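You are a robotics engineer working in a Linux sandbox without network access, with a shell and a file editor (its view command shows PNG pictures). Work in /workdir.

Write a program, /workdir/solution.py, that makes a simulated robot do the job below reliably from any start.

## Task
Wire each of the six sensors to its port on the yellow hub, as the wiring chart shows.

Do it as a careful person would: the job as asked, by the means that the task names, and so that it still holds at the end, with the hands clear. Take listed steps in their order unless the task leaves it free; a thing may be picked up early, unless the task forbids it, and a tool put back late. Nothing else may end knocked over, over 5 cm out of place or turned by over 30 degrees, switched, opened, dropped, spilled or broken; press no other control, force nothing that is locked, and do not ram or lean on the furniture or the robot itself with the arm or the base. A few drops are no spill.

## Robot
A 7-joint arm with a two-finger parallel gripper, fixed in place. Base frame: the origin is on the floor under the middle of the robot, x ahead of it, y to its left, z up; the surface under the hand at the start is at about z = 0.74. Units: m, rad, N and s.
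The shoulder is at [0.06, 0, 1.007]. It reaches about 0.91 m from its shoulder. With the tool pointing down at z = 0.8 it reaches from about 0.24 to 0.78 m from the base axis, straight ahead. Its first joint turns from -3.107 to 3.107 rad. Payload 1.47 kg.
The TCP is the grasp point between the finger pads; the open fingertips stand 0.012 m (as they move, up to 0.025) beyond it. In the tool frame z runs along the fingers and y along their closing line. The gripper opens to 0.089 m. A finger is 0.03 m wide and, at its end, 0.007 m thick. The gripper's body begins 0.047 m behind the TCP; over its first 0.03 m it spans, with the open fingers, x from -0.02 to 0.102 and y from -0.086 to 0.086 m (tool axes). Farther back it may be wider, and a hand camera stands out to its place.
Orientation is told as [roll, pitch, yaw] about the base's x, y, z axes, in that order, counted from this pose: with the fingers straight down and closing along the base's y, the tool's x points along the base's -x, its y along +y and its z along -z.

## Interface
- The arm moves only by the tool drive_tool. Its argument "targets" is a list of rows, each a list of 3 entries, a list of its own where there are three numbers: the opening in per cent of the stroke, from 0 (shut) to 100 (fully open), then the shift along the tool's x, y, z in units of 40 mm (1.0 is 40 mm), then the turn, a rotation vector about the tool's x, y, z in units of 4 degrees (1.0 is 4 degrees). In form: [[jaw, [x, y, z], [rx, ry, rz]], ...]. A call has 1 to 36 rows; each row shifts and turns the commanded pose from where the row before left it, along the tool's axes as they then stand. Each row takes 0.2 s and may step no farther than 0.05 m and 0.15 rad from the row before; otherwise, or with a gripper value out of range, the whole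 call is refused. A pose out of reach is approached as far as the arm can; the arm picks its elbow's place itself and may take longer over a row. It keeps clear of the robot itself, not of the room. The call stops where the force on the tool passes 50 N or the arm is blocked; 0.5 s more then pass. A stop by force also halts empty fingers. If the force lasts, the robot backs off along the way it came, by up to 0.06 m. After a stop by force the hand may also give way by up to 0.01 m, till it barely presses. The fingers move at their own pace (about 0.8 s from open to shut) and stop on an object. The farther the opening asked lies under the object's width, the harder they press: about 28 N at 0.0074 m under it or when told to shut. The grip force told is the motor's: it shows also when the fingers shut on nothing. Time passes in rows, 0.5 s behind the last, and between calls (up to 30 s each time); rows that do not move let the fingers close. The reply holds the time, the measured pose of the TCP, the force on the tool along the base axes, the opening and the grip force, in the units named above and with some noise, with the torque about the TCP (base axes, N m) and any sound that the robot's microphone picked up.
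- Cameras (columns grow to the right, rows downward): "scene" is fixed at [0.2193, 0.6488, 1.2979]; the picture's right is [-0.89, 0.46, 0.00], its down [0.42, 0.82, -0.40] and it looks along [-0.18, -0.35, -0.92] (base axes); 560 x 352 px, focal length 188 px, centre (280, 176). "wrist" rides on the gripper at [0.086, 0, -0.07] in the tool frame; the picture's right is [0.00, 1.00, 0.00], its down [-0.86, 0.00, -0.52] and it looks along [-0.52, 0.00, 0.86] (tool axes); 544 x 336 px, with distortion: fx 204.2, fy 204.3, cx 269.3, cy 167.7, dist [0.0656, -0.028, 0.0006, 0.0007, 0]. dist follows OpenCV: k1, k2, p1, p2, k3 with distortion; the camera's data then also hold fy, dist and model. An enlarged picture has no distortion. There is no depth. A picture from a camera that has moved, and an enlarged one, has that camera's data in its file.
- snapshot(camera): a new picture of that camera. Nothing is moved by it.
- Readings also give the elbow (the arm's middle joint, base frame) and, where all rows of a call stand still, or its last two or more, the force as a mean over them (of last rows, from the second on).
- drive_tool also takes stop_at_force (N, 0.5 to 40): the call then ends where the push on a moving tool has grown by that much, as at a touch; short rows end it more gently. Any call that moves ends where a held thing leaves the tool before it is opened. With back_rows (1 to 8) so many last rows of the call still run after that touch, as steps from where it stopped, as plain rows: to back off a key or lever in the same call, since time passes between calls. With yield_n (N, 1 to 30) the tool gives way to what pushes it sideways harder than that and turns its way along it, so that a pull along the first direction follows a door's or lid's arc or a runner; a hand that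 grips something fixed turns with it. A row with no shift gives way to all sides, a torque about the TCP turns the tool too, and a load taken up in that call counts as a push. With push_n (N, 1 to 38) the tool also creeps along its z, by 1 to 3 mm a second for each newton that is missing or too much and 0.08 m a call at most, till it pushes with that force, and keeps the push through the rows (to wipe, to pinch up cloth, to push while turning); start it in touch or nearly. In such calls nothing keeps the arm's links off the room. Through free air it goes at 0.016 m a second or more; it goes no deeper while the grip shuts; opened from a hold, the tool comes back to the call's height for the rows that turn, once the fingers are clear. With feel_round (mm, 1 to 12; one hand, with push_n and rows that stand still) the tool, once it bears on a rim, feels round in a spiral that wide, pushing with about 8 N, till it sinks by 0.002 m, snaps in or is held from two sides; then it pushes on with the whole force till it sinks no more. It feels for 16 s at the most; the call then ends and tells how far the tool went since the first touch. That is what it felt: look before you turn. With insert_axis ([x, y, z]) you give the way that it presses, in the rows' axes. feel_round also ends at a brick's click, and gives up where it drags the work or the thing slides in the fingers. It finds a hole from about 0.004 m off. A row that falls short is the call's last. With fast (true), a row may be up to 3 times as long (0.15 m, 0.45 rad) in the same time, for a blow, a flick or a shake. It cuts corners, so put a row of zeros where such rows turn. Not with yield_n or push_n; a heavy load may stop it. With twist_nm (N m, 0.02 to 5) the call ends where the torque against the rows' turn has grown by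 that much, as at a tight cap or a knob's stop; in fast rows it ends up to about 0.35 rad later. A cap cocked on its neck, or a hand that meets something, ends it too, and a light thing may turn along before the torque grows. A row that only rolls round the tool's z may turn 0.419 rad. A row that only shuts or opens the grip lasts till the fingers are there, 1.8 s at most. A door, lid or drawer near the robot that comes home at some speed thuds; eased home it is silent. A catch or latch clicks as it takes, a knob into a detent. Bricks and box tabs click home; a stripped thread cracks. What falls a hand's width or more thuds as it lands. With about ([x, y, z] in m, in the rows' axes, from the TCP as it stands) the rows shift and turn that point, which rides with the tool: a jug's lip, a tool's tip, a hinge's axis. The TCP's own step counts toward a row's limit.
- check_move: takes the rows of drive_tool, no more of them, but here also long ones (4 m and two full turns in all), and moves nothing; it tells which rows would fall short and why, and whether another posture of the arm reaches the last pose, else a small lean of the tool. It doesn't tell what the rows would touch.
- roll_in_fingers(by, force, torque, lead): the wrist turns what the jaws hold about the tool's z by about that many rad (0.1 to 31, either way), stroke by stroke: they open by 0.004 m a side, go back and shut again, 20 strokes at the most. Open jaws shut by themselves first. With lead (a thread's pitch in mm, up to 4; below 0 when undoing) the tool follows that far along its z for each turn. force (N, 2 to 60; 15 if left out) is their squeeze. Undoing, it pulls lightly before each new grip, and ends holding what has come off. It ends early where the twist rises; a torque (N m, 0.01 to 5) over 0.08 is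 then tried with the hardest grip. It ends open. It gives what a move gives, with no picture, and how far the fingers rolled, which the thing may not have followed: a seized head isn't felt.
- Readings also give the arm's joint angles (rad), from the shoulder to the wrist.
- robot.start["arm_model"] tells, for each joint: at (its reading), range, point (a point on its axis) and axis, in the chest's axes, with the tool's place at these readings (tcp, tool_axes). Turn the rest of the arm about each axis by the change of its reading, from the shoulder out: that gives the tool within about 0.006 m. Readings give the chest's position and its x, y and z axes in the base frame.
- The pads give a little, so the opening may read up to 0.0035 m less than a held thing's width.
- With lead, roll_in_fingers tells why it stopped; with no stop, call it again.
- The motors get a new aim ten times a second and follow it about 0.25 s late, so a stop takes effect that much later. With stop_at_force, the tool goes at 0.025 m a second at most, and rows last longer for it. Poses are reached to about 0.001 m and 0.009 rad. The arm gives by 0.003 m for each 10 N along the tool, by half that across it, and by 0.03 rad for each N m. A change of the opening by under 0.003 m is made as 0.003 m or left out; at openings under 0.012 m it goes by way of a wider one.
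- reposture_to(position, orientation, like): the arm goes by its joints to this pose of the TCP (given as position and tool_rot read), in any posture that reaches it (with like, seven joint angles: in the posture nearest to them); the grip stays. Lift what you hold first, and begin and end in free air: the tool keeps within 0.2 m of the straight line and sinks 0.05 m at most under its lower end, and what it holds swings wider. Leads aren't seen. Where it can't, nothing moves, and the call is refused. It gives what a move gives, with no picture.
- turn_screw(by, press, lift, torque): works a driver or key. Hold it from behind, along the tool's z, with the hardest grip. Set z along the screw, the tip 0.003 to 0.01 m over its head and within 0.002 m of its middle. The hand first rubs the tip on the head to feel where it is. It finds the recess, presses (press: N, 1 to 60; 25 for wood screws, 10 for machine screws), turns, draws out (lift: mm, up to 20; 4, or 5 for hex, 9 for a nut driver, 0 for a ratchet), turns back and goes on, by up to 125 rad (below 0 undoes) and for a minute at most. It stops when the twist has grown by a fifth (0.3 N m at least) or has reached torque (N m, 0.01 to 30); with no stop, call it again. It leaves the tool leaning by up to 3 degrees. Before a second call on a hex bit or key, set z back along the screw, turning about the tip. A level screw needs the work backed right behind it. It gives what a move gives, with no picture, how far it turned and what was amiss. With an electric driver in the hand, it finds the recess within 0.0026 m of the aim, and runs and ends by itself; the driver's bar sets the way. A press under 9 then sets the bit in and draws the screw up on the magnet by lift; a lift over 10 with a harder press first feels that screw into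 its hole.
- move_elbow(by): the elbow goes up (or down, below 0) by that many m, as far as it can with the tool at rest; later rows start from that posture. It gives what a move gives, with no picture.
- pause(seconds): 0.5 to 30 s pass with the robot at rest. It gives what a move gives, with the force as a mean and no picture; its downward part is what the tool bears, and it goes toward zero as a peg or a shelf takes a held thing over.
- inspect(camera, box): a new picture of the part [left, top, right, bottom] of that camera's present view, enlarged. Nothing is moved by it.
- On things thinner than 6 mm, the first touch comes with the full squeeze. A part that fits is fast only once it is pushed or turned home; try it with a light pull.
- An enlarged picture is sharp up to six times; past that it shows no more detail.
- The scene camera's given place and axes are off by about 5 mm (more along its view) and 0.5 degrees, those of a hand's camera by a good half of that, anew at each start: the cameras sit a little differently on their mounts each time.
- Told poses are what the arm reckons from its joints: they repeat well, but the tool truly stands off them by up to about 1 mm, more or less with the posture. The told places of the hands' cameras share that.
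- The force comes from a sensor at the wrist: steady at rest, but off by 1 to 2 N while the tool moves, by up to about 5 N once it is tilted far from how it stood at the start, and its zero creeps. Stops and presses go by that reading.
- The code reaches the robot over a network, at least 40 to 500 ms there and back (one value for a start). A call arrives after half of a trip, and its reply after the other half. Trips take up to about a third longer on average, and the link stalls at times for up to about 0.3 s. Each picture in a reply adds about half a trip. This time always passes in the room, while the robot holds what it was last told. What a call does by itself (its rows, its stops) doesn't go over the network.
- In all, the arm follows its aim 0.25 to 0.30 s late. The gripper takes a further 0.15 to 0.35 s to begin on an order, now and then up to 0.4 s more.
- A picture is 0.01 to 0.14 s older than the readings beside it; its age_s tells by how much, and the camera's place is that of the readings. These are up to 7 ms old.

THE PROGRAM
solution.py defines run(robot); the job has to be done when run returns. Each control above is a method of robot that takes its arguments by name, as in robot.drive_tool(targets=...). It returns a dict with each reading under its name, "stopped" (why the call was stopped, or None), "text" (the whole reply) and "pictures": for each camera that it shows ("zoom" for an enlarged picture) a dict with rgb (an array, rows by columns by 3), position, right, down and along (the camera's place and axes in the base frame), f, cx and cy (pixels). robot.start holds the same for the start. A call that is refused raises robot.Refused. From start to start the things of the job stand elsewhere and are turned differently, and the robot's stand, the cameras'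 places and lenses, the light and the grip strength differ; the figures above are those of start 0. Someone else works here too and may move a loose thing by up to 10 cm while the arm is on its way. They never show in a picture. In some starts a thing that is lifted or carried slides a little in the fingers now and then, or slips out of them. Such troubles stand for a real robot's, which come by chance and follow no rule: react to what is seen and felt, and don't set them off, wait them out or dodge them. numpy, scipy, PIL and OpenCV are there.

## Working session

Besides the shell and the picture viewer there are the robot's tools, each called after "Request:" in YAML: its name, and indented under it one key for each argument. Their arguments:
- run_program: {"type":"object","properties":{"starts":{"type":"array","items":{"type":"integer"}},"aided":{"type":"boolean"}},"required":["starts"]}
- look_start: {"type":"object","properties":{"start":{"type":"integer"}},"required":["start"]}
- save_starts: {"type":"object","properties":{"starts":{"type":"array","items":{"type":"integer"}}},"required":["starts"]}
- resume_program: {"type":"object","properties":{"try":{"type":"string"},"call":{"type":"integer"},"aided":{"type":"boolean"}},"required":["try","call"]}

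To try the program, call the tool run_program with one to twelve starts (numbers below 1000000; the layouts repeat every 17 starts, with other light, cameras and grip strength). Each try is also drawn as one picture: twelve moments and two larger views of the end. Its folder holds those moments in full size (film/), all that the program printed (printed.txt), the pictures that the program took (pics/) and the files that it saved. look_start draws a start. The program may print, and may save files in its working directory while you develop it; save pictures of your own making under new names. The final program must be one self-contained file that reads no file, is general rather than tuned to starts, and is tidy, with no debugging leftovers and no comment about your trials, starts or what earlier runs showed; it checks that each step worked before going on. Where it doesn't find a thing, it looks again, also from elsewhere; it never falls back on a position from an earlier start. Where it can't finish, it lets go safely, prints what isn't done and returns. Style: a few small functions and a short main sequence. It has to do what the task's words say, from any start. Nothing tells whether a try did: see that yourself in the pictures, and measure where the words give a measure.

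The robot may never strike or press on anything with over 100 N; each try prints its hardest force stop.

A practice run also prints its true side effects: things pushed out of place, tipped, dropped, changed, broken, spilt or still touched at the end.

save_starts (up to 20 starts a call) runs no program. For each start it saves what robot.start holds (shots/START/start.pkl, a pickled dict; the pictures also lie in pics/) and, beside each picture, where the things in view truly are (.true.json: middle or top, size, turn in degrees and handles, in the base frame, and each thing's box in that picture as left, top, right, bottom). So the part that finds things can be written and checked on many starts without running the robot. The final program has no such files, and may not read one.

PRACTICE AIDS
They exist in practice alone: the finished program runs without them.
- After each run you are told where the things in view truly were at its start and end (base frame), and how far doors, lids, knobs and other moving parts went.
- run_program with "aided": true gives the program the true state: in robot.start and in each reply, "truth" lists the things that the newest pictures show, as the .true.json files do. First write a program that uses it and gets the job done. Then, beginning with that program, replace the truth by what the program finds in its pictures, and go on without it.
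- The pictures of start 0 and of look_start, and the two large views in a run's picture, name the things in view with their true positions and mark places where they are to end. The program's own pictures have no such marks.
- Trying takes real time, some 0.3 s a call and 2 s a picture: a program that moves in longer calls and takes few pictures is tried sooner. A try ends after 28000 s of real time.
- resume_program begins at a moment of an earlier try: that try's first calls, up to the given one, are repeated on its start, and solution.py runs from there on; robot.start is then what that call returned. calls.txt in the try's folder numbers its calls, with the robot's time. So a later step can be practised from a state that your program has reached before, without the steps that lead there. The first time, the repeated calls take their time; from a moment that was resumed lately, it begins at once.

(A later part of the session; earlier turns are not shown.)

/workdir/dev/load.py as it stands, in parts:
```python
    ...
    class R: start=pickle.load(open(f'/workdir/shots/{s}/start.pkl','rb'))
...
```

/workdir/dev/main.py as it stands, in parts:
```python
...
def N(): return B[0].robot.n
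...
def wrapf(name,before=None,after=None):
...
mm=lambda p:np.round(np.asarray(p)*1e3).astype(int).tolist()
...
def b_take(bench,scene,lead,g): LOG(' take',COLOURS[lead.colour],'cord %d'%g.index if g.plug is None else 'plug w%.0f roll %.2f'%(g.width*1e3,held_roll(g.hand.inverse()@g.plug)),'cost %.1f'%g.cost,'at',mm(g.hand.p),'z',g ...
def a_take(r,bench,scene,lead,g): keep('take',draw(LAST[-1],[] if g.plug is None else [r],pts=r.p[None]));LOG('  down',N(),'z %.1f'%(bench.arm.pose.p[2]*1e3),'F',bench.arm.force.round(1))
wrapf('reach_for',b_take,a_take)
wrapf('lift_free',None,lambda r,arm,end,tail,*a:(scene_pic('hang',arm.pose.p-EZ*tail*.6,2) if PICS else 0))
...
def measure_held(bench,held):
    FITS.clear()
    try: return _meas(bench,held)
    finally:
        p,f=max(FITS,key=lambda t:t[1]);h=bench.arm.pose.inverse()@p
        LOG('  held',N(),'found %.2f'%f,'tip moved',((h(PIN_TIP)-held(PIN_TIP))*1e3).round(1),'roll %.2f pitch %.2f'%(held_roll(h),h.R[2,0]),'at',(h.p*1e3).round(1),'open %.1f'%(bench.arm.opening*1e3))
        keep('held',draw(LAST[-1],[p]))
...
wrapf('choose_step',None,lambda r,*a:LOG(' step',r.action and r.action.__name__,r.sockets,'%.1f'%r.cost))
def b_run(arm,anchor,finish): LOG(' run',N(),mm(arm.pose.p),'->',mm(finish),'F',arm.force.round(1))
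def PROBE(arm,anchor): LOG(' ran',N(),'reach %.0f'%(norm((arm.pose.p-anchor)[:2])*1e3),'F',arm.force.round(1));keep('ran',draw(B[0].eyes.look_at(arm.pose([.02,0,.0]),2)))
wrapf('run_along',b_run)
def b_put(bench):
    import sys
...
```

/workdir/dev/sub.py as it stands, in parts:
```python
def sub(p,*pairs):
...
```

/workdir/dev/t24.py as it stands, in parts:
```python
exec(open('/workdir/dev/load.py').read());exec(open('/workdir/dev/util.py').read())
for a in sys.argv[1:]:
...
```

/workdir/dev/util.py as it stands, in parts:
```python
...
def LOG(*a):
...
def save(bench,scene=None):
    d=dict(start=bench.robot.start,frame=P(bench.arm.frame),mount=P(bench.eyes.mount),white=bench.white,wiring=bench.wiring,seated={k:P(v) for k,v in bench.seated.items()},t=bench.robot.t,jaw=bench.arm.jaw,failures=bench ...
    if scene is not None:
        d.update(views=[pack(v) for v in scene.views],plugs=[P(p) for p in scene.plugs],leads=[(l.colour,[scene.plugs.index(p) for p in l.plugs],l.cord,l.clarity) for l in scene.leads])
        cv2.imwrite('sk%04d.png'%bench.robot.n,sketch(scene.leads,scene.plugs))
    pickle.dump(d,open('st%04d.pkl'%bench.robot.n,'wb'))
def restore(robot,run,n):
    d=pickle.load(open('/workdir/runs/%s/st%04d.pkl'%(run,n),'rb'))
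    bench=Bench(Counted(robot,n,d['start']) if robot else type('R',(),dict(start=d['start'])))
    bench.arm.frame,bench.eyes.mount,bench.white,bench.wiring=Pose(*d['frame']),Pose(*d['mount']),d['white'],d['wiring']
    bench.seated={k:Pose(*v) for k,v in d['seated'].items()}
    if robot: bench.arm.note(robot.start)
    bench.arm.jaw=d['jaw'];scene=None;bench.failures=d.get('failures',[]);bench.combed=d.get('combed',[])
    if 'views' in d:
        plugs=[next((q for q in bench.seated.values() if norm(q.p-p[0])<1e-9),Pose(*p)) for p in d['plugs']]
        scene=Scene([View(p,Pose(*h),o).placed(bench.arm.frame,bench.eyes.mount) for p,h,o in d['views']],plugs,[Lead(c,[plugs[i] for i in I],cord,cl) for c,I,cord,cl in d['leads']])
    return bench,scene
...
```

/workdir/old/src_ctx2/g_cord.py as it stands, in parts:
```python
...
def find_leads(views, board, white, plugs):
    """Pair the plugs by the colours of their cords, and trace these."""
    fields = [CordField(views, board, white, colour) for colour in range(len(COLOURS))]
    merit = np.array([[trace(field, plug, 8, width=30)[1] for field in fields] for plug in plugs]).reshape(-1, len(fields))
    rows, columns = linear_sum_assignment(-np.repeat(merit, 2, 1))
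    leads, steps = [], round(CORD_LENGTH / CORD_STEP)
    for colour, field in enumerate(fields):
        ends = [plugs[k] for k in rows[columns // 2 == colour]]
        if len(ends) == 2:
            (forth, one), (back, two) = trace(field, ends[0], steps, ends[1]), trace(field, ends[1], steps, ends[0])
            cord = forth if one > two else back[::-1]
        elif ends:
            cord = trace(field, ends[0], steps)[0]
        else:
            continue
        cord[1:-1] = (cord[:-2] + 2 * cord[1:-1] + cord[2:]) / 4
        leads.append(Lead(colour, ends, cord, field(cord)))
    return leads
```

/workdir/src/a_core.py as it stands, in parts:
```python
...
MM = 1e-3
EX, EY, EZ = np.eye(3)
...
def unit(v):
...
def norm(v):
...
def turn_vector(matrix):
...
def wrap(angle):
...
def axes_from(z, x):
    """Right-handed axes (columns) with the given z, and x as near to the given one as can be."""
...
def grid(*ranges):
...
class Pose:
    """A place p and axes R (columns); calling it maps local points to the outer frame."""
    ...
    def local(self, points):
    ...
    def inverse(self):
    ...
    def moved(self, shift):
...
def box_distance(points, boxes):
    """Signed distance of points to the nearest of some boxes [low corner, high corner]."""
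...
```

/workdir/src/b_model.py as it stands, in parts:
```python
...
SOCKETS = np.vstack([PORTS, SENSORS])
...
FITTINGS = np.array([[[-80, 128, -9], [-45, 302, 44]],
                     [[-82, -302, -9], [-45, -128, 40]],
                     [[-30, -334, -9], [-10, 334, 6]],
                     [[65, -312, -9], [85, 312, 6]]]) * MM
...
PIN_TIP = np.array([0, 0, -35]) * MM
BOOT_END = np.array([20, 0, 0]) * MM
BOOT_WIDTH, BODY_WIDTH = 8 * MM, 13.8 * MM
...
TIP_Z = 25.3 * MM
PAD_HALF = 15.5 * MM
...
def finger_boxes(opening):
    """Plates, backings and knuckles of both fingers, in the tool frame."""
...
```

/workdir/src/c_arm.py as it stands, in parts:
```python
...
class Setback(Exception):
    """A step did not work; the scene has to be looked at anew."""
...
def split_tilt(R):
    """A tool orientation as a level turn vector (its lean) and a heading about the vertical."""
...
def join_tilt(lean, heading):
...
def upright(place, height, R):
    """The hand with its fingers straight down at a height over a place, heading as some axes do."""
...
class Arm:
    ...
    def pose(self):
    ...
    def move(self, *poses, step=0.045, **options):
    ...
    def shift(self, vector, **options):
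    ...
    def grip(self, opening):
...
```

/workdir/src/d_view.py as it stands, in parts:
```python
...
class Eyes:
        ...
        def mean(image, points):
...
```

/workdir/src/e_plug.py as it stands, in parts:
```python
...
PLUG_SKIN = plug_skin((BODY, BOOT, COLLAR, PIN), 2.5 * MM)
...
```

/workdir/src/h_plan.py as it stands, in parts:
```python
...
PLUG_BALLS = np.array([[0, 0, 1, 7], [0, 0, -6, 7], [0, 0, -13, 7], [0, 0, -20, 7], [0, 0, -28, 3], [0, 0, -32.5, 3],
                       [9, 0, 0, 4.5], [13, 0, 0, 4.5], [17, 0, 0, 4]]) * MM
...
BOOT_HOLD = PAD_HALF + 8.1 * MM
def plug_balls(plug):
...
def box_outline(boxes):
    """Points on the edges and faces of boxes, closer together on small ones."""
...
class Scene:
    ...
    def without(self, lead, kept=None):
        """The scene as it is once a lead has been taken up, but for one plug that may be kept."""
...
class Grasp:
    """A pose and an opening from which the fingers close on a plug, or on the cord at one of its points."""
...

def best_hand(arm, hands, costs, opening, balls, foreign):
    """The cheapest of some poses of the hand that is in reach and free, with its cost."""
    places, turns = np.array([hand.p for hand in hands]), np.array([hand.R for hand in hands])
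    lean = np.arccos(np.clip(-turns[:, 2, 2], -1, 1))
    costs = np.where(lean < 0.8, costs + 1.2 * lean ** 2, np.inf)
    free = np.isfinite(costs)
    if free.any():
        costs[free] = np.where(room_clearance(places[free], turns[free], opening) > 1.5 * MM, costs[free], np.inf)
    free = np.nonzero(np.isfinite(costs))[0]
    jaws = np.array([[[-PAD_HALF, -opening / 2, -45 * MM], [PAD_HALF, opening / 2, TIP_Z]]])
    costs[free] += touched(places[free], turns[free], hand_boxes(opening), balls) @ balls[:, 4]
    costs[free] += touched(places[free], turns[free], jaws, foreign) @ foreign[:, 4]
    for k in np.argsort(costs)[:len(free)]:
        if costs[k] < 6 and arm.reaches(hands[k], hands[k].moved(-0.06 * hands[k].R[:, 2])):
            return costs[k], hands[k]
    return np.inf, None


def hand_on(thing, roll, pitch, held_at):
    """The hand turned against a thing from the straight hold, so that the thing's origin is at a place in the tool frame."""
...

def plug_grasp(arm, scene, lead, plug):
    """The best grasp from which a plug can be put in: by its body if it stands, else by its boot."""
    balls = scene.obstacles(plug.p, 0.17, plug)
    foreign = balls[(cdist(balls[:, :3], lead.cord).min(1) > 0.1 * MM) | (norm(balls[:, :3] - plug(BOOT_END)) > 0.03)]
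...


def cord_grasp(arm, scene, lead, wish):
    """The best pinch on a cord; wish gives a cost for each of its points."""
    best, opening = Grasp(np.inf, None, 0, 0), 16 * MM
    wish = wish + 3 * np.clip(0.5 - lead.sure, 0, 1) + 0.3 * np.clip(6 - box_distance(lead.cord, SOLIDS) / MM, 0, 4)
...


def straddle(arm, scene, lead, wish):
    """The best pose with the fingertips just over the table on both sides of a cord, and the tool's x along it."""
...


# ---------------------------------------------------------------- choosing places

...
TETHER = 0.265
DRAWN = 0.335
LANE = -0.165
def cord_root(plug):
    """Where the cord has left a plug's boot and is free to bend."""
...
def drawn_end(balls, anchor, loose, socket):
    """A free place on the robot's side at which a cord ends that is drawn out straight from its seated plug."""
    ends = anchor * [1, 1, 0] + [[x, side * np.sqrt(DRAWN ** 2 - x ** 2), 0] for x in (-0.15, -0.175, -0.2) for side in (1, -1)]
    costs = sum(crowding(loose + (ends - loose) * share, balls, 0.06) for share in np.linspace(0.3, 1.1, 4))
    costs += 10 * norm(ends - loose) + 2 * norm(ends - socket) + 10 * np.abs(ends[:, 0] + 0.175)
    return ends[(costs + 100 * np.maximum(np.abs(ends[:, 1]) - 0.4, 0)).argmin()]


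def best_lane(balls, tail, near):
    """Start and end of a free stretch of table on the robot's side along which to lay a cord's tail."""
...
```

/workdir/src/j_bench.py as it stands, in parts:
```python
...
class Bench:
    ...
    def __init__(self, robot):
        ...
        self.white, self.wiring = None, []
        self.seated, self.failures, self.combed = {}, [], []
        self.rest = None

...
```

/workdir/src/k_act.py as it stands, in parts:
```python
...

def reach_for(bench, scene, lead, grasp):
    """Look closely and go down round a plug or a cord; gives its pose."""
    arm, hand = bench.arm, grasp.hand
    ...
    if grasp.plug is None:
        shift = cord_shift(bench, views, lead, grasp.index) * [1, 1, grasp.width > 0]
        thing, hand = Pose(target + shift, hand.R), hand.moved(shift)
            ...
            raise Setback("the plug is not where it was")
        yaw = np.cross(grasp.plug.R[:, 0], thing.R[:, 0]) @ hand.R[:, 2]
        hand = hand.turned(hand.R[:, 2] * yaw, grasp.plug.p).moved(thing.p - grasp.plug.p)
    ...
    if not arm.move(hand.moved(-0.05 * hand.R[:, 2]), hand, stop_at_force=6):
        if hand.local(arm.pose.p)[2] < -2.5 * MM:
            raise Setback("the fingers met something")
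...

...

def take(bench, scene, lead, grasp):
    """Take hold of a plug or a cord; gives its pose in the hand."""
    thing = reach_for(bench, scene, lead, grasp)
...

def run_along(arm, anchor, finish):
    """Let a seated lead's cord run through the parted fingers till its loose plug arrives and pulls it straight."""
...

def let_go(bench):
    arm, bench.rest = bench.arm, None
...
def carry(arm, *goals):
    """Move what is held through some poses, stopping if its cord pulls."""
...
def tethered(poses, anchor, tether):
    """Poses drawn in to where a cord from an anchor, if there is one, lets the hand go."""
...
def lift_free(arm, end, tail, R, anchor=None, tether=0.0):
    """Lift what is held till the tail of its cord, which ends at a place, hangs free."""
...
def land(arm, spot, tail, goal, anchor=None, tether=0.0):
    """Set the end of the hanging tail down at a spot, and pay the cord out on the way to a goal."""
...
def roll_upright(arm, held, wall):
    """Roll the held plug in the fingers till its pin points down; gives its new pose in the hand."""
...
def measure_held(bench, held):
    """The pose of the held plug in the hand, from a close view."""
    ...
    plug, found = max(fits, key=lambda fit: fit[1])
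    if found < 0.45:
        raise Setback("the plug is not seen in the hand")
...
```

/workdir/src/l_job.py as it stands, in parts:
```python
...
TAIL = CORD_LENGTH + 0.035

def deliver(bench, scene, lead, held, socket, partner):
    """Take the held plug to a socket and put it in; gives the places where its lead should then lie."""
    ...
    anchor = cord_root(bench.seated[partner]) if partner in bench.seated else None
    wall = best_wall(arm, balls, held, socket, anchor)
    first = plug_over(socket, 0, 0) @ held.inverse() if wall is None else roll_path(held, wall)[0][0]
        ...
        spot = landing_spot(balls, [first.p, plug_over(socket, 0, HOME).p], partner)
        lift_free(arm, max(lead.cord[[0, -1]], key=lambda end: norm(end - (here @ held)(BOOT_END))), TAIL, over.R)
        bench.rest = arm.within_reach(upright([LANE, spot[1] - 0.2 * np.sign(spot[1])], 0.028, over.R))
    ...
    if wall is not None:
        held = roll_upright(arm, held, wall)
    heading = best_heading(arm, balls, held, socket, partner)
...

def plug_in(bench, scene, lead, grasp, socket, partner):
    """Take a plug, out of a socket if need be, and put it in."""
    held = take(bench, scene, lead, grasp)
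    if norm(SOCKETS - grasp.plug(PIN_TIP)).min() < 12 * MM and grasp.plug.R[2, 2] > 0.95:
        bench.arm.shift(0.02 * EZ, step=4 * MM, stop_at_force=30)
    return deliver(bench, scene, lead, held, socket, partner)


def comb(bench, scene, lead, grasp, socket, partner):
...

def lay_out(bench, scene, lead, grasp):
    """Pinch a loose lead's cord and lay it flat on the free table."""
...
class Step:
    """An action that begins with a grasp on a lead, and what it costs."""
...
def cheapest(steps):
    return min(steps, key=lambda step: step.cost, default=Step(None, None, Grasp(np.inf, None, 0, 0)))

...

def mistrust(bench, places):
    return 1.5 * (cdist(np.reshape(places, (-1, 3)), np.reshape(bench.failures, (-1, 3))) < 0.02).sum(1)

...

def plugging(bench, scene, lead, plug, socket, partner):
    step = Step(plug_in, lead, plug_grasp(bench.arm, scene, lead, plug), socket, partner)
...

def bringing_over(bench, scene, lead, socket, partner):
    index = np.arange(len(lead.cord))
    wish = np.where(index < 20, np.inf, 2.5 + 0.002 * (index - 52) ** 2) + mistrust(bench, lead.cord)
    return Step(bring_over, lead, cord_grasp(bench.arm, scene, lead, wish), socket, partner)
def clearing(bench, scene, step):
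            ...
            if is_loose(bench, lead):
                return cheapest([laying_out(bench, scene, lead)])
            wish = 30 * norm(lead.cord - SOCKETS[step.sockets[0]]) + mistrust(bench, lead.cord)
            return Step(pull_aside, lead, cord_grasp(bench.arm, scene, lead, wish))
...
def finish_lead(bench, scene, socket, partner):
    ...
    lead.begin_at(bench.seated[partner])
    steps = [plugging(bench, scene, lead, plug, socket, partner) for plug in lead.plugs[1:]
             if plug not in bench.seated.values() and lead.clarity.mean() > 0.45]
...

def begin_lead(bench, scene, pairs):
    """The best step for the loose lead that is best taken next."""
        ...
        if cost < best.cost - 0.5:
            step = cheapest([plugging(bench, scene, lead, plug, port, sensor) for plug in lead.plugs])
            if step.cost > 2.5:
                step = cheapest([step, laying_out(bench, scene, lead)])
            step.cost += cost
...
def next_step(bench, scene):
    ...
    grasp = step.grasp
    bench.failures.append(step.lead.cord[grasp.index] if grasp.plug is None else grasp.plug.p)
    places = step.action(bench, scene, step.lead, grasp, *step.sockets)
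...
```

View /workdir/v/a.png

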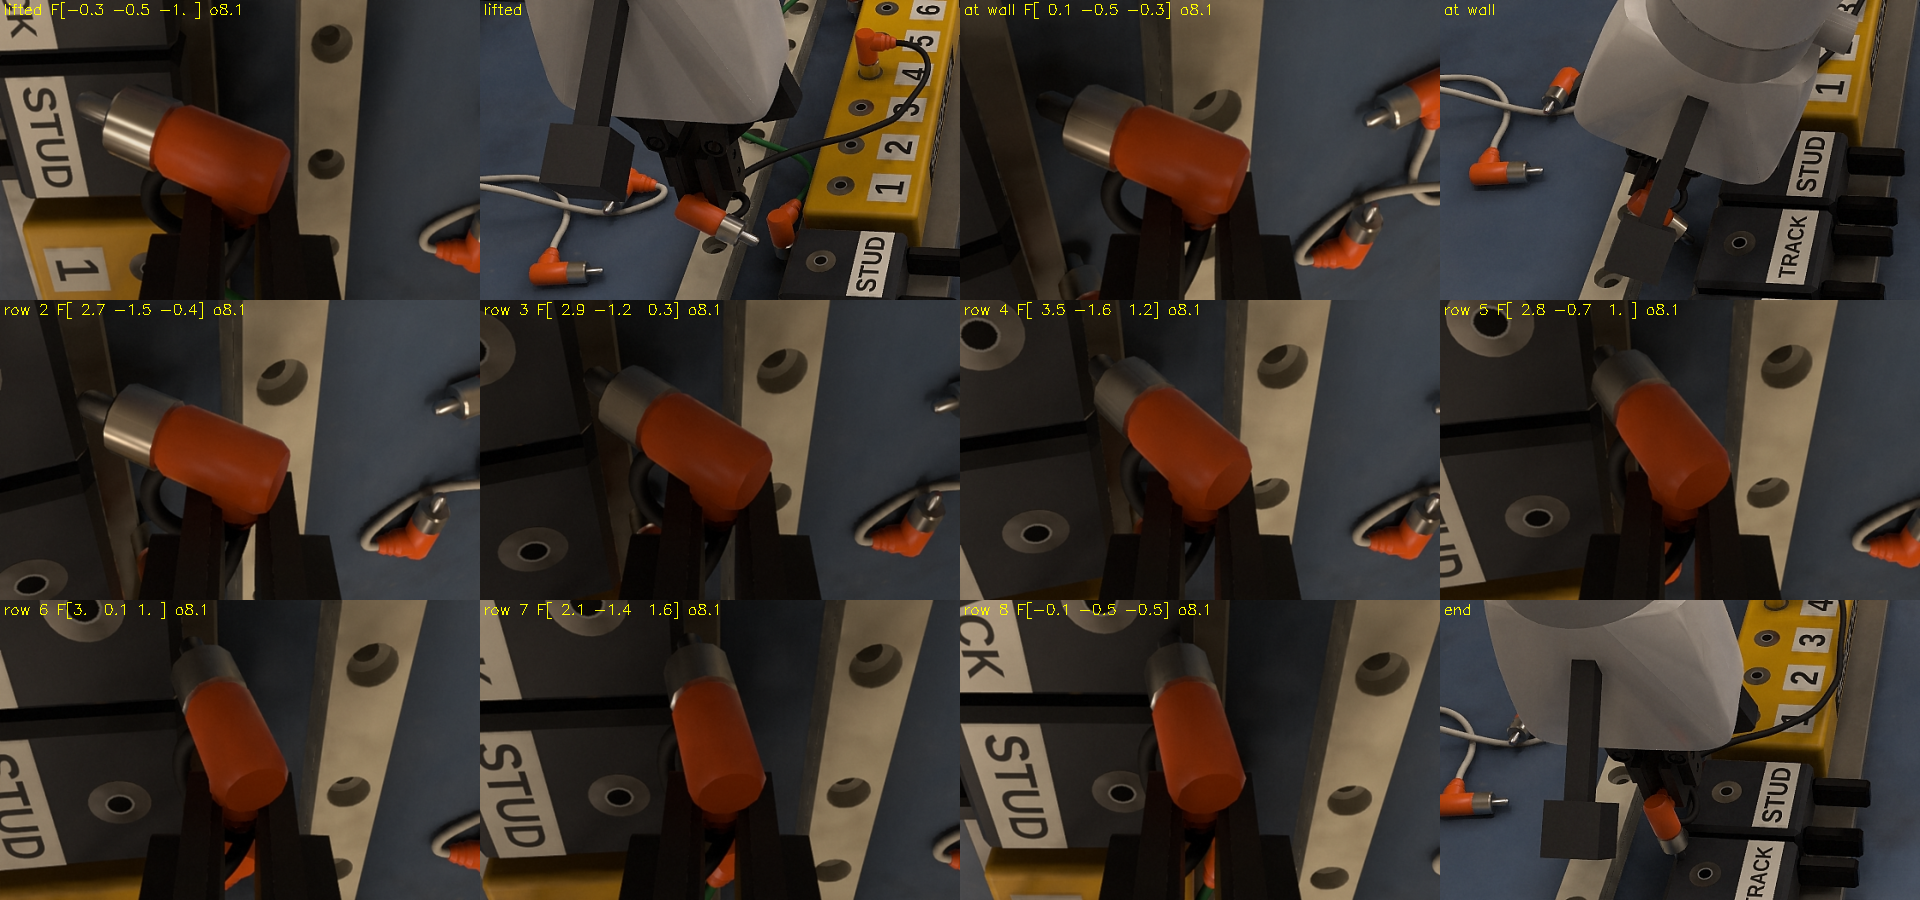

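```bash
cd /workdir; python3 - <<'E'
exec(open('dev/sub.py').read())
def cut(f,a,b,new=''):
    p='src/'+f;s=open(p).read();i=s.index(a);j=s.index(b,i);open(p,'w').write(s[:i]+new+s[j:])
cut('h_plan.py','def straddle(','# ---------------------------------------------------------------- choosing places')
cut('h_plan.py','def plug_grasp(','def cord_grasp(','''def round_plug(scene, lead, plug):
    """The obstacles round a plug, its own cord by the boot counting little, and those that must not come between the jaws."""
    balls = scene.obstacles(plug.p, 0.17, plug)
    own = cdist(balls[:, :3], lead.cord[:9] if plug is lead.plugs[0] else lead.cord[-9:]).min(1) < 0.1 * MM
    balls[own, 4] = 0.15
    return balls, balls[~own]


def plug_grasp(arm, scene, lead, plug):
    """The best grasp from which a plug can be put in: by its body if it stands, else by its boot."""
    from_above, obstacles = np.arctan2(-plug.R[2, 1], plug.R[2, 2]), round_plug(scene, lead, plug)
    grasps = [NO_GRASP]
    for opening in (15 * MM, 22 * MM):
        hands, costs = [], []
        for lean, pitch, depth in grid([0, -0.15, 0.15, -0.35, 0.35, -0.6, 0.6], np.linspace(-0.45, 0.45, 7), [8, 6.2, 5, 4, 3.2]):
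            roll = wrap(from_above + lean)
            if abs(roll) < 1.95:
                hands.append(hand_on(plug, roll, pitch, [BOOT_HOLD, 0, TIP_Z - (depth - 13 * np.sin(pitch)) * MM]))
                shallow = np.maximum(6.2 - (TIP_Z - hands[-1].local(plug([[8 * MM, 0, 0], BOOT_END]))[:, 2]) / MM, 0)
                costs.append(0.3 + 2 * pitch ** 2 + shallow ** 2 @ [0.06, 0.05] + 0.3 * (opening < 0.02) + max(0, abs(roll) - 1.6))
        if hands:
            grasps.append(Grasp(*best_hand(arm, hands, np.array(costs), opening, *obstacles), opening, BOOT_WIDTH, plug))
    for opening in (21 * MM, 28 * MM) if plug.R[2, 2] > 0.4 else ():
        choices = grid([0, -0.25, 0.25], np.linspace(-0.45, 0.45, 7), [0, 8, -8], [12, 6])
        hands = [hand_on(plug, roll, pitch, [x * MM, 0, TIP_Z - depth * MM]) for roll, pitch, x, depth in choices]
        costs = choices ** 2 @ [8, 2, 0.003, -0.004] + 0.58 + 0.3 * (opening < 0.025)
        grasps.append(Grasp(*best_hand(arm, hands, costs, opening, *obstacles), opening, BODY_WIDTH, plug))
    return min(grasps, key=lambda grasp: grasp.cost)


def side_grasp(arm, scene, lead, plug):
    """The best grasp across the body of a lying plug, good for laying it elsewhere."""
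    hands, costs = [], []
    for side, roll, along, depth in grid([1, -1], [0, -0.3, 0.3], [-24, -18, -10], [6.2, 4, 11]) if abs(plug.R[2, 2]) < 0.85 else ():
        spot = Pose(plug(EZ * along * MM), axes_from(EZ, side * plug.R[:, 2]))
        hand = hand_on(spot, roll, 0, EZ * (TIP_Z - depth * MM))
        axis = hand.local(plug(np.outer(np.arange(-26, 6), EZ) * MM))
        gripped = ((np.abs(axis[:, 0]) < PAD_HALF) & (axis[:, 2] < TIP_Z - 3 * MM)).sum()
        if gripped > 8 and box_distance(hand.local(plug(PLUG_BALLS[6:, :3])), finger_boxes(BODY_WIDTH)).min() > 4.5 * MM:
            hands.append(hand)
            costs.append(0.05 * max(0, 18 - gripped) + 0.3 * (depth < 5) + 0.1 * (1 - hand.R[0, 0]))
    grasps = [Grasp(*best_hand(arm, hands, np.array(costs) + extra, opening, *round_plug(scene, lead, plug)), opening, BODY_WIDTH, plug)
              for opening, extra in ((26 * MM, 0), (20 * MM, 0.3)) if hands]
    return min([NO_GRASP] + grasps, key=lambda grasp: grasp.cost)


''')
sub('h_plan.py','''def best_hand(arm''','''NO_GRASP = Grasp(np.inf, None, 0, 0)


def best_hand(arm''','best, opening = Grasp(np.inf, None, 0, 0), 16','best, opening = NO_GRASP, 16','DRAWN = 0.335','DRAWN = 0.36',
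'(-0.15, -0.175, -0.2) for side','(-0.16, -0.18, -0.2) for side','ends[:, 0] + 0.175)','ends[:, 0] + 0.18)','np.abs(ends[:, 1]) - 0.4, 0)).argmin','np.abs(ends[:, 1]) - 0.41, 0)).argmin',
'''def best_lane(''','''def laid_flat(held, place, way):
    """The pose of the hand that lays the held plug on the table at a place, as flat as may be, its boot pointing some way."""
    turns = [axes_from(side * np.cross(way, EZ), way * [1, 1, 0]) @ held.R.T for side in (1, -1)]
    lean, heading = split_tilt(min(turns, key=lambda R: R[2, 2]))
    hand = Pose(np.zeros(3), join_tilt(unit(lean) * min(norm(lean), 0.5), heading))
    lowest = hand(np.vstack([held(PLUG_SKIN), box_outline(finger_boxes(0.025))]))[:, 2].min()
    return hand.moved((place - hand(held.p)) * [1, 1, 0] + EZ * (MM - lowest))


def best_lane(''')
cut('k_act.py','def run_along(','def let_go')
sub('k_act.py','def reach_for(bench, scene, lead, grasp):\n    """Look closely and go down round a plug or a cord; gives its pose."""','def take(bench, scene, lead, grasp):\n    """Look closely, go down and close on a plug or a cord; gives its pose in the hand."""',
' * [1, 1, grasp.width > 0]','','yaw = np.cross(grasp.plug.R[:, 0], thing.R[:, 0]) @ hand.R[:, 2]','yaw = turn_vector(thing.R @ grasp.plug.R.T) @ hand.R[:, 2]')
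cut('k_act.py','        if hand.local(arm.pose.p)[2] < -2.5 * MM:','def let_go','''        short = -hand.local(arm.pose.p)[2]
        if short > 5 * MM:
            raise Setback("the fingers met something")
        arm.shift(hand.R[:, 2] * np.clip(short, 0, 2 * MM))
    arm.grip(0)
    bench.rest = arm.pose
    if abs(arm.opening - grasp.width) > 2.5 * MM:
        raise Setback("the fingers did not close on the thing")
    return arm.pose.inverse() @ thing


''')
sub('k_act.py','if found < 0.45:','if found < 0.35:')
cut('l_job.py','def deliver(','    wall = best_wall','''def plug_in(bench, scene, lead, grasp, socket, partner):
    """Take a plug and put it into a socket; gives the places where its lead should then lie."""
    arm, balls = bench.arm, scene.without(lead, bench.seated.get(partner)).obstacles(SOCKETS[socket], 1)
    anchor = cord_root(bench.seated[partner]) if partner in bench.seated else None
    held = take(bench, scene, lead, grasp)
    if norm(SOCKETS - grasp.plug(PIN_TIP)).min() < 12 * MM and grasp.plug.R[2, 2] > 0.95:
        arm.shift(0.02 * EZ, step=4 * MM, stop_at_force=30)
''')
cut('l_job.py','def plug_in(bench, scene, lead, grasp, socket, partner):\n    """Take a plug, out','def lay_out','''def lay_plug(bench, scene, lead, grasp):
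    """Take a loose lead by a plug and lay it flat on the free table."""
    arm, far_end = bench.arm, lead.cord[-1 if grasp.plug is lead.plugs[0] else 0]
    start, finish = best_lane(scene.without(lead).obstacles(np.zeros(3), 1), TAIL, far_end)
    goal = laid_flat(take(bench, scene, lead, grasp), finish, start - finish)
    lift_free(arm, far_end, TAIL, goal.R)
    bench.rest = goal
    land(arm, start, TAIL, goal.moved(0.01 * EZ))
    arm.move(goal, stop_at_force=3)
    let_go(bench)


def straighten(bench, scene, lead, grasp, socket, partner):
    """Pull a half wired lead straight by its loose plug, and lay that flat; gives the places where it should then lie."""
    arm, anchor = bench.arm, bench.seated[partner].p
    finish = drawn_end(scene.without(lead).obstacles(anchor, 1), anchor, lead.cord[-1], SOCKETS[socket])
    way = unit((finish - anchor) * [1, 1, 0])
    goal = laid_flat(take(bench, scene, lead, grasp), finish, -way)
    here, height = arm.pose, 0.06 if lead.cord[-1, 0] < -0.07 else 0.15
    poses = [here.moved(-0.03 * here.R[:, 2]), upright(here.p, max(height, here.p[2] + 0.03), here.R), upright(finish, height, goal.R)]
    carry(arm, *tethered(poses, anchor, max(DRAWN - 0.08, norm(here.p - anchor) - 0.02)), goal.moved(0.01 * EZ - 0.06 * way))
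    bench.rest = None
    arm.move(goal.moved(6 * MM * EZ + 0.025 * way), step=3 * MM, stop_at_force=5)
    PROBE(arm, anchor)
    arm.move(goal.moved(way * ((arm.pose.p - goal.p) @ way - 0.012)), stop_at_force=4)
    let_go(bench)
    bench.straightened.append(partner)
    return np.array([anchor, SOCKETS[socket], finish])


''')
cut('l_job.py','def plugging(','def bringing_over','''def by_plug(bench, scene, lead, plug, action, *sockets):
    """The step that does an action with the grasp on a plug that suits it."""
    step = Step(action, lead, (plug_grasp if action is plug_in else side_grasp)(bench.arm, scene, lead, plug), *sockets)
    under_fittings = box_distance(plug_balls(plug)[:, :3], FITTINGS[:2]).min() < 6 * MM
    near_boot = lead.clarity[norm(lead.cord - plug(BOOT_END)) < 0.03].mean()
    step.cost += mistrust(bench, plug.p, action)[0] + 1.5 * under_fittings + (action is plug_in) * 2 * max(0, 0.5 - near_boot)
    return step


def laying_out(bench, scene, lead):
    """The best step that takes a loose lead to the free table, by a plug or by its cord."""
    steps = [by_plug(bench, scene, lead, plug, lay_plug) for plug in lead.plugs]
    for step in steps:
        step.cost += 2
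    if cheapest(steps).cost > 2.8:
        from_end = np.minimum(np.arange(len(lead.cord)), np.arange(len(lead.cord))[::-1])
        wish = 2.8 + 0.03 * np.abs(from_end - 12) + mistrust(bench, lead.cord, lay_out)
        steps.append(Step(lay_out, lead, cord_grasp(bench.arm, scene, lead, wish)))
    return cheapest(steps)


''')
cut('l_job.py','    steps = [plugging(bench, scene, lead, plug, socket, partner) for plug in lead.plugs[1:]','def begin_lead','''    steps = []
    if len(lead.plugs) == 2 and lead.plugs[1] not in bench.seated.values() and lead.clarity.mean() > 0.45:
        steps = [by_plug(bench, scene, lead, lead.plugs[1], action, socket, partner) for action in (plug_in, straighten)]
        steps[1].cost += 1 + bench.straightened.count(partner)
    if cheapest(steps).cost > 2.5:
        steps.append(bringing_over(bench, scene, lead, socket, partner))
    return cheapest(steps)


''')
sub('l_job.py','Step(None, None, Grasp(np.inf, None, 0, 0))','Step(None, None, NO_GRASP)',
'''def mistrust(bench, places):
    return 1.5 * (cdist(np.reshape(places, (-1, 3)), np.reshape(bench.failures, (-1, 3))) < 0.02).sum(1)''','''def mistrust(bench, places, action):
    """A cost for each of some places, by how often an action that began there has failed."""
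    failures = np.reshape([place for name, place in bench.failures if name == action.__name__], (-1, 3))
    return 1.5 * (cdist(np.reshape(places, (-1, 3)), failures) < 0.025).sum(1)''',
'(index - 52) ** 2) + mistrust(bench, lead.cord)','(index - 52) ** 2) + mistrust(bench, lead.cord, bring_over)',
'SOCKETS[step.sockets[0]]) + mistrust(bench, lead.cord)','SOCKETS[step.sockets[0]]) + mistrust(bench, lead.cord, pull_aside)',
'return cheapest([laying_out(bench, scene, lead)])','return laying_out(bench, scene, lead)',
'[plugging(bench, scene, lead, plug, port, sensor) for','[by_plug(bench, scene, lead, plug, plug_in, port, sensor) for','if step.cost > 2.5:\n                step = cheapest([step, laying','if step.cost > 2:\n                step = cheapest([step, laying',
'bench.failures.append(step.lead.cord[grasp.index] if grasp.plug is None else grasp.plug.p)','bench.failures.append((step.action.__name__, step.lead.cord[grasp.index] if grasp.plug is None else grasp.plug.p))',
'lift_free(arm, max(lead.cord[[0, -1]], key=lambda end: norm(end - (here @ held)(BOOT_END))), TAIL, over.R)','lift_free(arm, lead.cord[-1 if grasp.plug is lead.plugs[0] else 0], TAIL, over.R)',
'held = roll_upright(arm, held, wall)','held = roll_upright(arm, measure_held(bench, held), wall)')
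sub('j_bench.py','self.combed','self.straightened')
sub('dev/util.py','combed=bench.combed','straightened=bench.straightened',"bench.failures=d.get('failures',[]);bench.combed=d.get('combed',[])","bench.failures=[f for f in d.get('failures',[]) if isinstance(f,tuple)];bench.straightened=d.get('straightened',[])")
s=open('dev/main.py').read()
s=s.replace("def b_run(arm,anchor,finish): LOG(' run',N(),mm(arm.pose.p),'->',mm(finish),'F',arm.force.round(1))\n","").replace("wrapf('run_along',b_run)\n","").replace("arm.pose([.02,0,.0]),2)","arm.pose([0,0,.02]),2)")
s=s.replace("[r],pts=r.p[None]));LOG('  down',N(),'z %.1f'%(bench.arm.pose.p[2]*1e3),'F',bench.arm.force.round(1))\nwrapf('reach_for'","[bench.arm.pose@r],pts=(bench.arm.pose@r).p[None]));LOG('  down',N(),'F',bench.arm.force.round(1),'open %.1f'%(bench.arm.opening*1e3),'depth',((TIP_Z-r([[.008,0,0],[.02,0,0]])[:,2])*1e3).round(1))\nwrapf('take'")
s=s.replace("'at',(h.p*1e3).round(1),","'x %.1f'%(h.p[0]*1e3),'depth',((TIP_Z-h([[.008,0,0],[.02,0,0]])[:,2])*1e3).round(1),")
open('dev/main.py','w').write(s)
E
python3 dev/t24.py 020_start9,85 020_start9,150 020_start9,192 020_start9,252 020_start11,167 020_start11,233 020_start11,276 024_start11,205 022_start9,152 023_start9,123 020_start3,163 020_start11,52| grep start; cat dev/t20.py
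```

```text
020_start9,85 [3] plug_in (7, 3) 1.68 None 4.4s
020_start9,150 [3] bring_over (7, 3) 3.08 36 8.2s
020_start9,192 [3] straighten (7, 3) 2.26 None 4.6s
020_start9,252 [3] bring_over (7, 3) 3.57 30 8.3s
020_start11,167 [3] plug_in (7, 3) 1.38 None 4.2s
020_start11,233 [3] bring_over (7, 3) 3.23 36 7.9s
020_start11,276 [3] straighten (7, 3) 1.40 None 4.8s
024_start11,205 [3] straighten (7, 3) 1.00 None 4.5s
022_start9,152 [3] plug_in (7, 3) 2.46 None 7.9s
023_start9,123 [3] bring_over (7, 3) 3.06 40 5.3s
020_start3,163 [2, 10] lay_out () 1.48 36 8.3s
020_start11,52 [] lay_out () 1.09 12 6.8s
exec(open('/workdir/dev/load.py').read())
for s in range(17):
    arm,sc=scene_of(s)
    b=Bench(arm.robot);b.arm=arm;b.wiring=[(6,1),(7,3),(8,0),(9,5),(10,2),(11,4)]
    t=time.time();lead,g,so,pa=begin_lead(b,sc,b.wiring);t1=time.time()
    print(s,COLOURS[lead.colour],'plug' if g.plug else 'cord %d'%g.index,'%.1f'%g.cost,so,pa,[int(cover(sc,l)) for l in sc.leads],'%.1fs'%(t1-t),end=' ')
    if g.plug:
        held=g.hand.inverse()@g.plug;balls=sc.without(lead).obstacles(np.zeros(3),1)
        w=best_wall(arm,balls,held,so,None)
        if w:
            H,Q=roll_path(held,w);print('roll %.2f'%held_roll(held),w.p[:2],H[0].R[:,2].round(2),H[-1].R[:,2].round(2),'%.2f'%held_roll(H[-1].inverse()@Q[-1]),landing_spot(balls,[H[0].p,SOCKETS[so]+SEATED*EZ],pa)[:2],'%.2f'%best_heading(arm,balls,H[-1].inverse()@Q[-1],so,pa),'%.1fs'%(time.time()-t1),end='')
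    print()
```

```bash
cd /workdir && wc -l src/*.py && cat dev/build.sh dev/cfg.py dev/main.py && ls runs | tail -10
```

```text
  103 src/a_core.py
   73 src/b_model.py
  158 src/c_arm.py
  200 src/d_view.py
  249 src/e_plug.py
   74 src/f_edge.py
  172 src/g_cord.py
  289 src/h_plan.py
   68 src/i_chart.py
   90 src/j_bench.py
  173 src/k_act.py
  261 src/l_job.py
 1910 total
#!/bin/bash
cd /workdir; cat src/[a-y]_*.py "$@" > solution.py; python3 -m py_compile solution.py && wc -l solution.py
STEPS=1;PICS=0;PULL=0;RESUME=[('020_start9',85),('020_start11',167),('020_start9',192),('020_start11',276)]

exec(open('/workdir/dev/cfg.py').read())
B=[None]
class Enough(BaseException): pass
def N(): return B[0].robot.n
def keep(name,im): cv2.imwrite('d%04d_%s.jpg'%(N(),name),im)
def scene_pic(name,point=None,zoom=3):
    b=B[0];v=View(b.robot.start['pictures']['scene']).placed(b.arm.frame,ORIGIN)
    c=v.project(b.arm.pose.p if point is None else point);h=np.array([280,176])/zoom;c=np.clip(c,h,np.array([560,352])-h)
    keep(name,b.robot.inspect(camera='scene',box=np.r_[c-h,c+h].tolist())['pictures']['zoom']['rgb'][:,:,::-1])
def wrapf(name,before=None,after=None):
    f=globals()[name]
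    def g(*a,**k):
        if before: before(*a,**k)
        r=f(*a,**k)
        if after: after(r,*a,**k)
        return r
    globals()[name]=g
_look=Eyes.look_at;LAST=[]
def look(s,*a): v=_look(s,*a);LAST[:]=LAST[-1:]+[v];return v
Eyes.look_at=look
mm=lambda p:np.round(np.asarray(p)*1e3).astype(int).tolist()
STEP=[0]
def b_step(bench,scene):
    save(bench,scene);STEP[0]+=1
    LOG('== call',N(),'t=%.0f'%bench.robot.t,'real %.0f'%(time.time()-T0),'seated',sorted(bench.seated),'views',len(scene.views),'plugs',len(scene.plugs),' '.join('%s%d:%.2f'%(COLOURS[l.colour][0],len(l.plugs),l.clarity.mean()) for l in scene.leads))
    if STEP[0]>STEPS: raise Enough()
wrapf('next_step',b_step)
def b_take(bench,scene,lead,g): LOG(' take',COLOURS[lead.colour],'cord %d'%g.index if g.plug is None else 'plug w%.0f roll %.2f'%(g.width*1e3,held_roll(g.hand.inverse()@g.plug)),'cost %.1f'%g.cost,'at',mm(g.hand.p),'z',g.hand.R[:,2].round(2))
def a_take(r,bench,scene,lead,g): keep('take',draw(LAST[-1],[] if g.plug is None else [bench.arm.pose@r],pts=(bench.arm.pose@r).p[None]));LOG('  down',N(),'F',bench.arm.force.round(1),'open %.1f'%(bench.arm.opening*1e3),'depth',((TIP_Z-r([[.008,0,0],[.02,0,0]])[:,2])*1e3).round(1))
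wrapf('take',b_take,a_take)
wrapf('lift_free',None,lambda r,arm,end,tail,*a:(scene_pic('hang',arm.pose.p-EZ*tail*.6,2) if PICS else 0))
wrapf('land',lambda arm,spot,tail,goal,*a:LOG(' land',N(),mm(spot),'->',mm(goal.p)))
def b_roll(arm,held,wall): LOG(' roll',N(),'wall',mm(wall.p[:2]),'roll %.2f'%held_roll(held))
wrapf('roll_upright',b_roll)
wrapf('push_in',lambda b,h,s,hd:LOG(' push',N(),'socket',s,'heading %.2f'%hd))
_fit=fit_edges;FITS=[]
def fit_edges(*a): r=_fit(*a);FITS.append(r);return r
_meas=measure_held
def measure_held(bench,held):
    FITS.clear()
    try: return _meas(bench,held)
    finally:
        p,f=max(FITS,key=lambda t:t[1]);h=bench.arm.pose.inverse()@p
        LOG('  held',N(),'found %.2f'%f,'tip moved',((h(PIN_TIP)-held(PIN_TIP))*1e3).round(1),'roll %.2f pitch %.2f'%(held_roll(h),h.R[2,0]),'x %.1f'%(h.p[0]*1e3),'depth',((TIP_Z-h([[.008,0,0],[.02,0,0]])[:,2])*1e3).round(1),'open %.1f'%(bench.arm.opening*1e3))
        keep('held',draw(LAST[-1],[p]))
SC=[None]
_si=Bench.scene_in
def scene_in(s,v):
    before=set(s.seated);SC[0]=_si(s,v)
    if before!=set(s.seated): LOG(' UNSEATED',before-set(s.seated))
    return SC[0]
Bench.scene_in=scene_in
wrapf('choose_step',None,lambda r,*a:LOG(' step',r.action and r.action.__name__,r.sockets,'%.1f'%r.cost))
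def PROBE(arm,anchor): LOG(' ran',N(),'reach %.0f'%(norm((arm.pose.p-anchor)[:2])*1e3),'F',arm.force.round(1));keep('ran',draw(B[0].eyes.look_at(arm.pose([0,0,.02]),2)))
def b_put(bench):
    import sys
    LOG(' SETBACK',N(),sys.exc_info()[1],'at',mm(bench.arm.pose.p),'F',bench.arm.force.round(1),'open %.1f'%(bench.arm.opening*1e3))
    if LAST: keep('last',draw(LAST[-1]))
    keep('fail',draw(bench.eyes.look_at(bench.arm.pose.p,1.3)));scene_pic('fail')
wrapf('put_down',b_put)
def run(robot):
    global T0
    T0=time.time()
    try:
        if RESUME:
            key=min(RESUME,key=lambda k:abs(pickle.load(open('/workdir/runs/%s/st%04d.pkl'%k,'rb')).get('t',0)-robot.start['t']))
            bench,scene=restore(robot,*key);B[0]=bench;views=scene.views
        else:
            B[0]=bench=Bench(Counted(robot));views=bench.settle_in()
            bench.learn_wiring(views);LOG('wiring',bench.wiring,bench.wiring==[(6,1),(7,3),(8,0),(9,5),(10,2),(11,4)]);keep('chart',draw(LAST[-1]))
        wire_up(bench,views);save(bench,SC[0]);LOG('DONE',N(),sorted(bench.seated))
    except Enough: pass
    except Exception:
        import traceback;LOG(traceback.format_exc());print('EXC')
    print('seated',len(B[0].seated),'steps',STEP[0],'t %.0f real %.0f'%(B[0].robot.t,time.time()-T0))
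_press=press
def press(arm,ready):
    r=_press(arm,ready)
    if r and PULL:
        p0=arm.pose;out=[]
        for k in range(1,13):
            arm.move(p0.moved(EZ*k*MM));out.append('%.1f:%.1f'%((arm.pose.p[2]-ready.p[2])*1e3,arm.force[2]))
        LOG('  pull',out);return False
    return r
020_start1
020_start11
020_start3
020_start6
020_start9
021_start9
022_start9
023_start9
024_start11
025_start9
```

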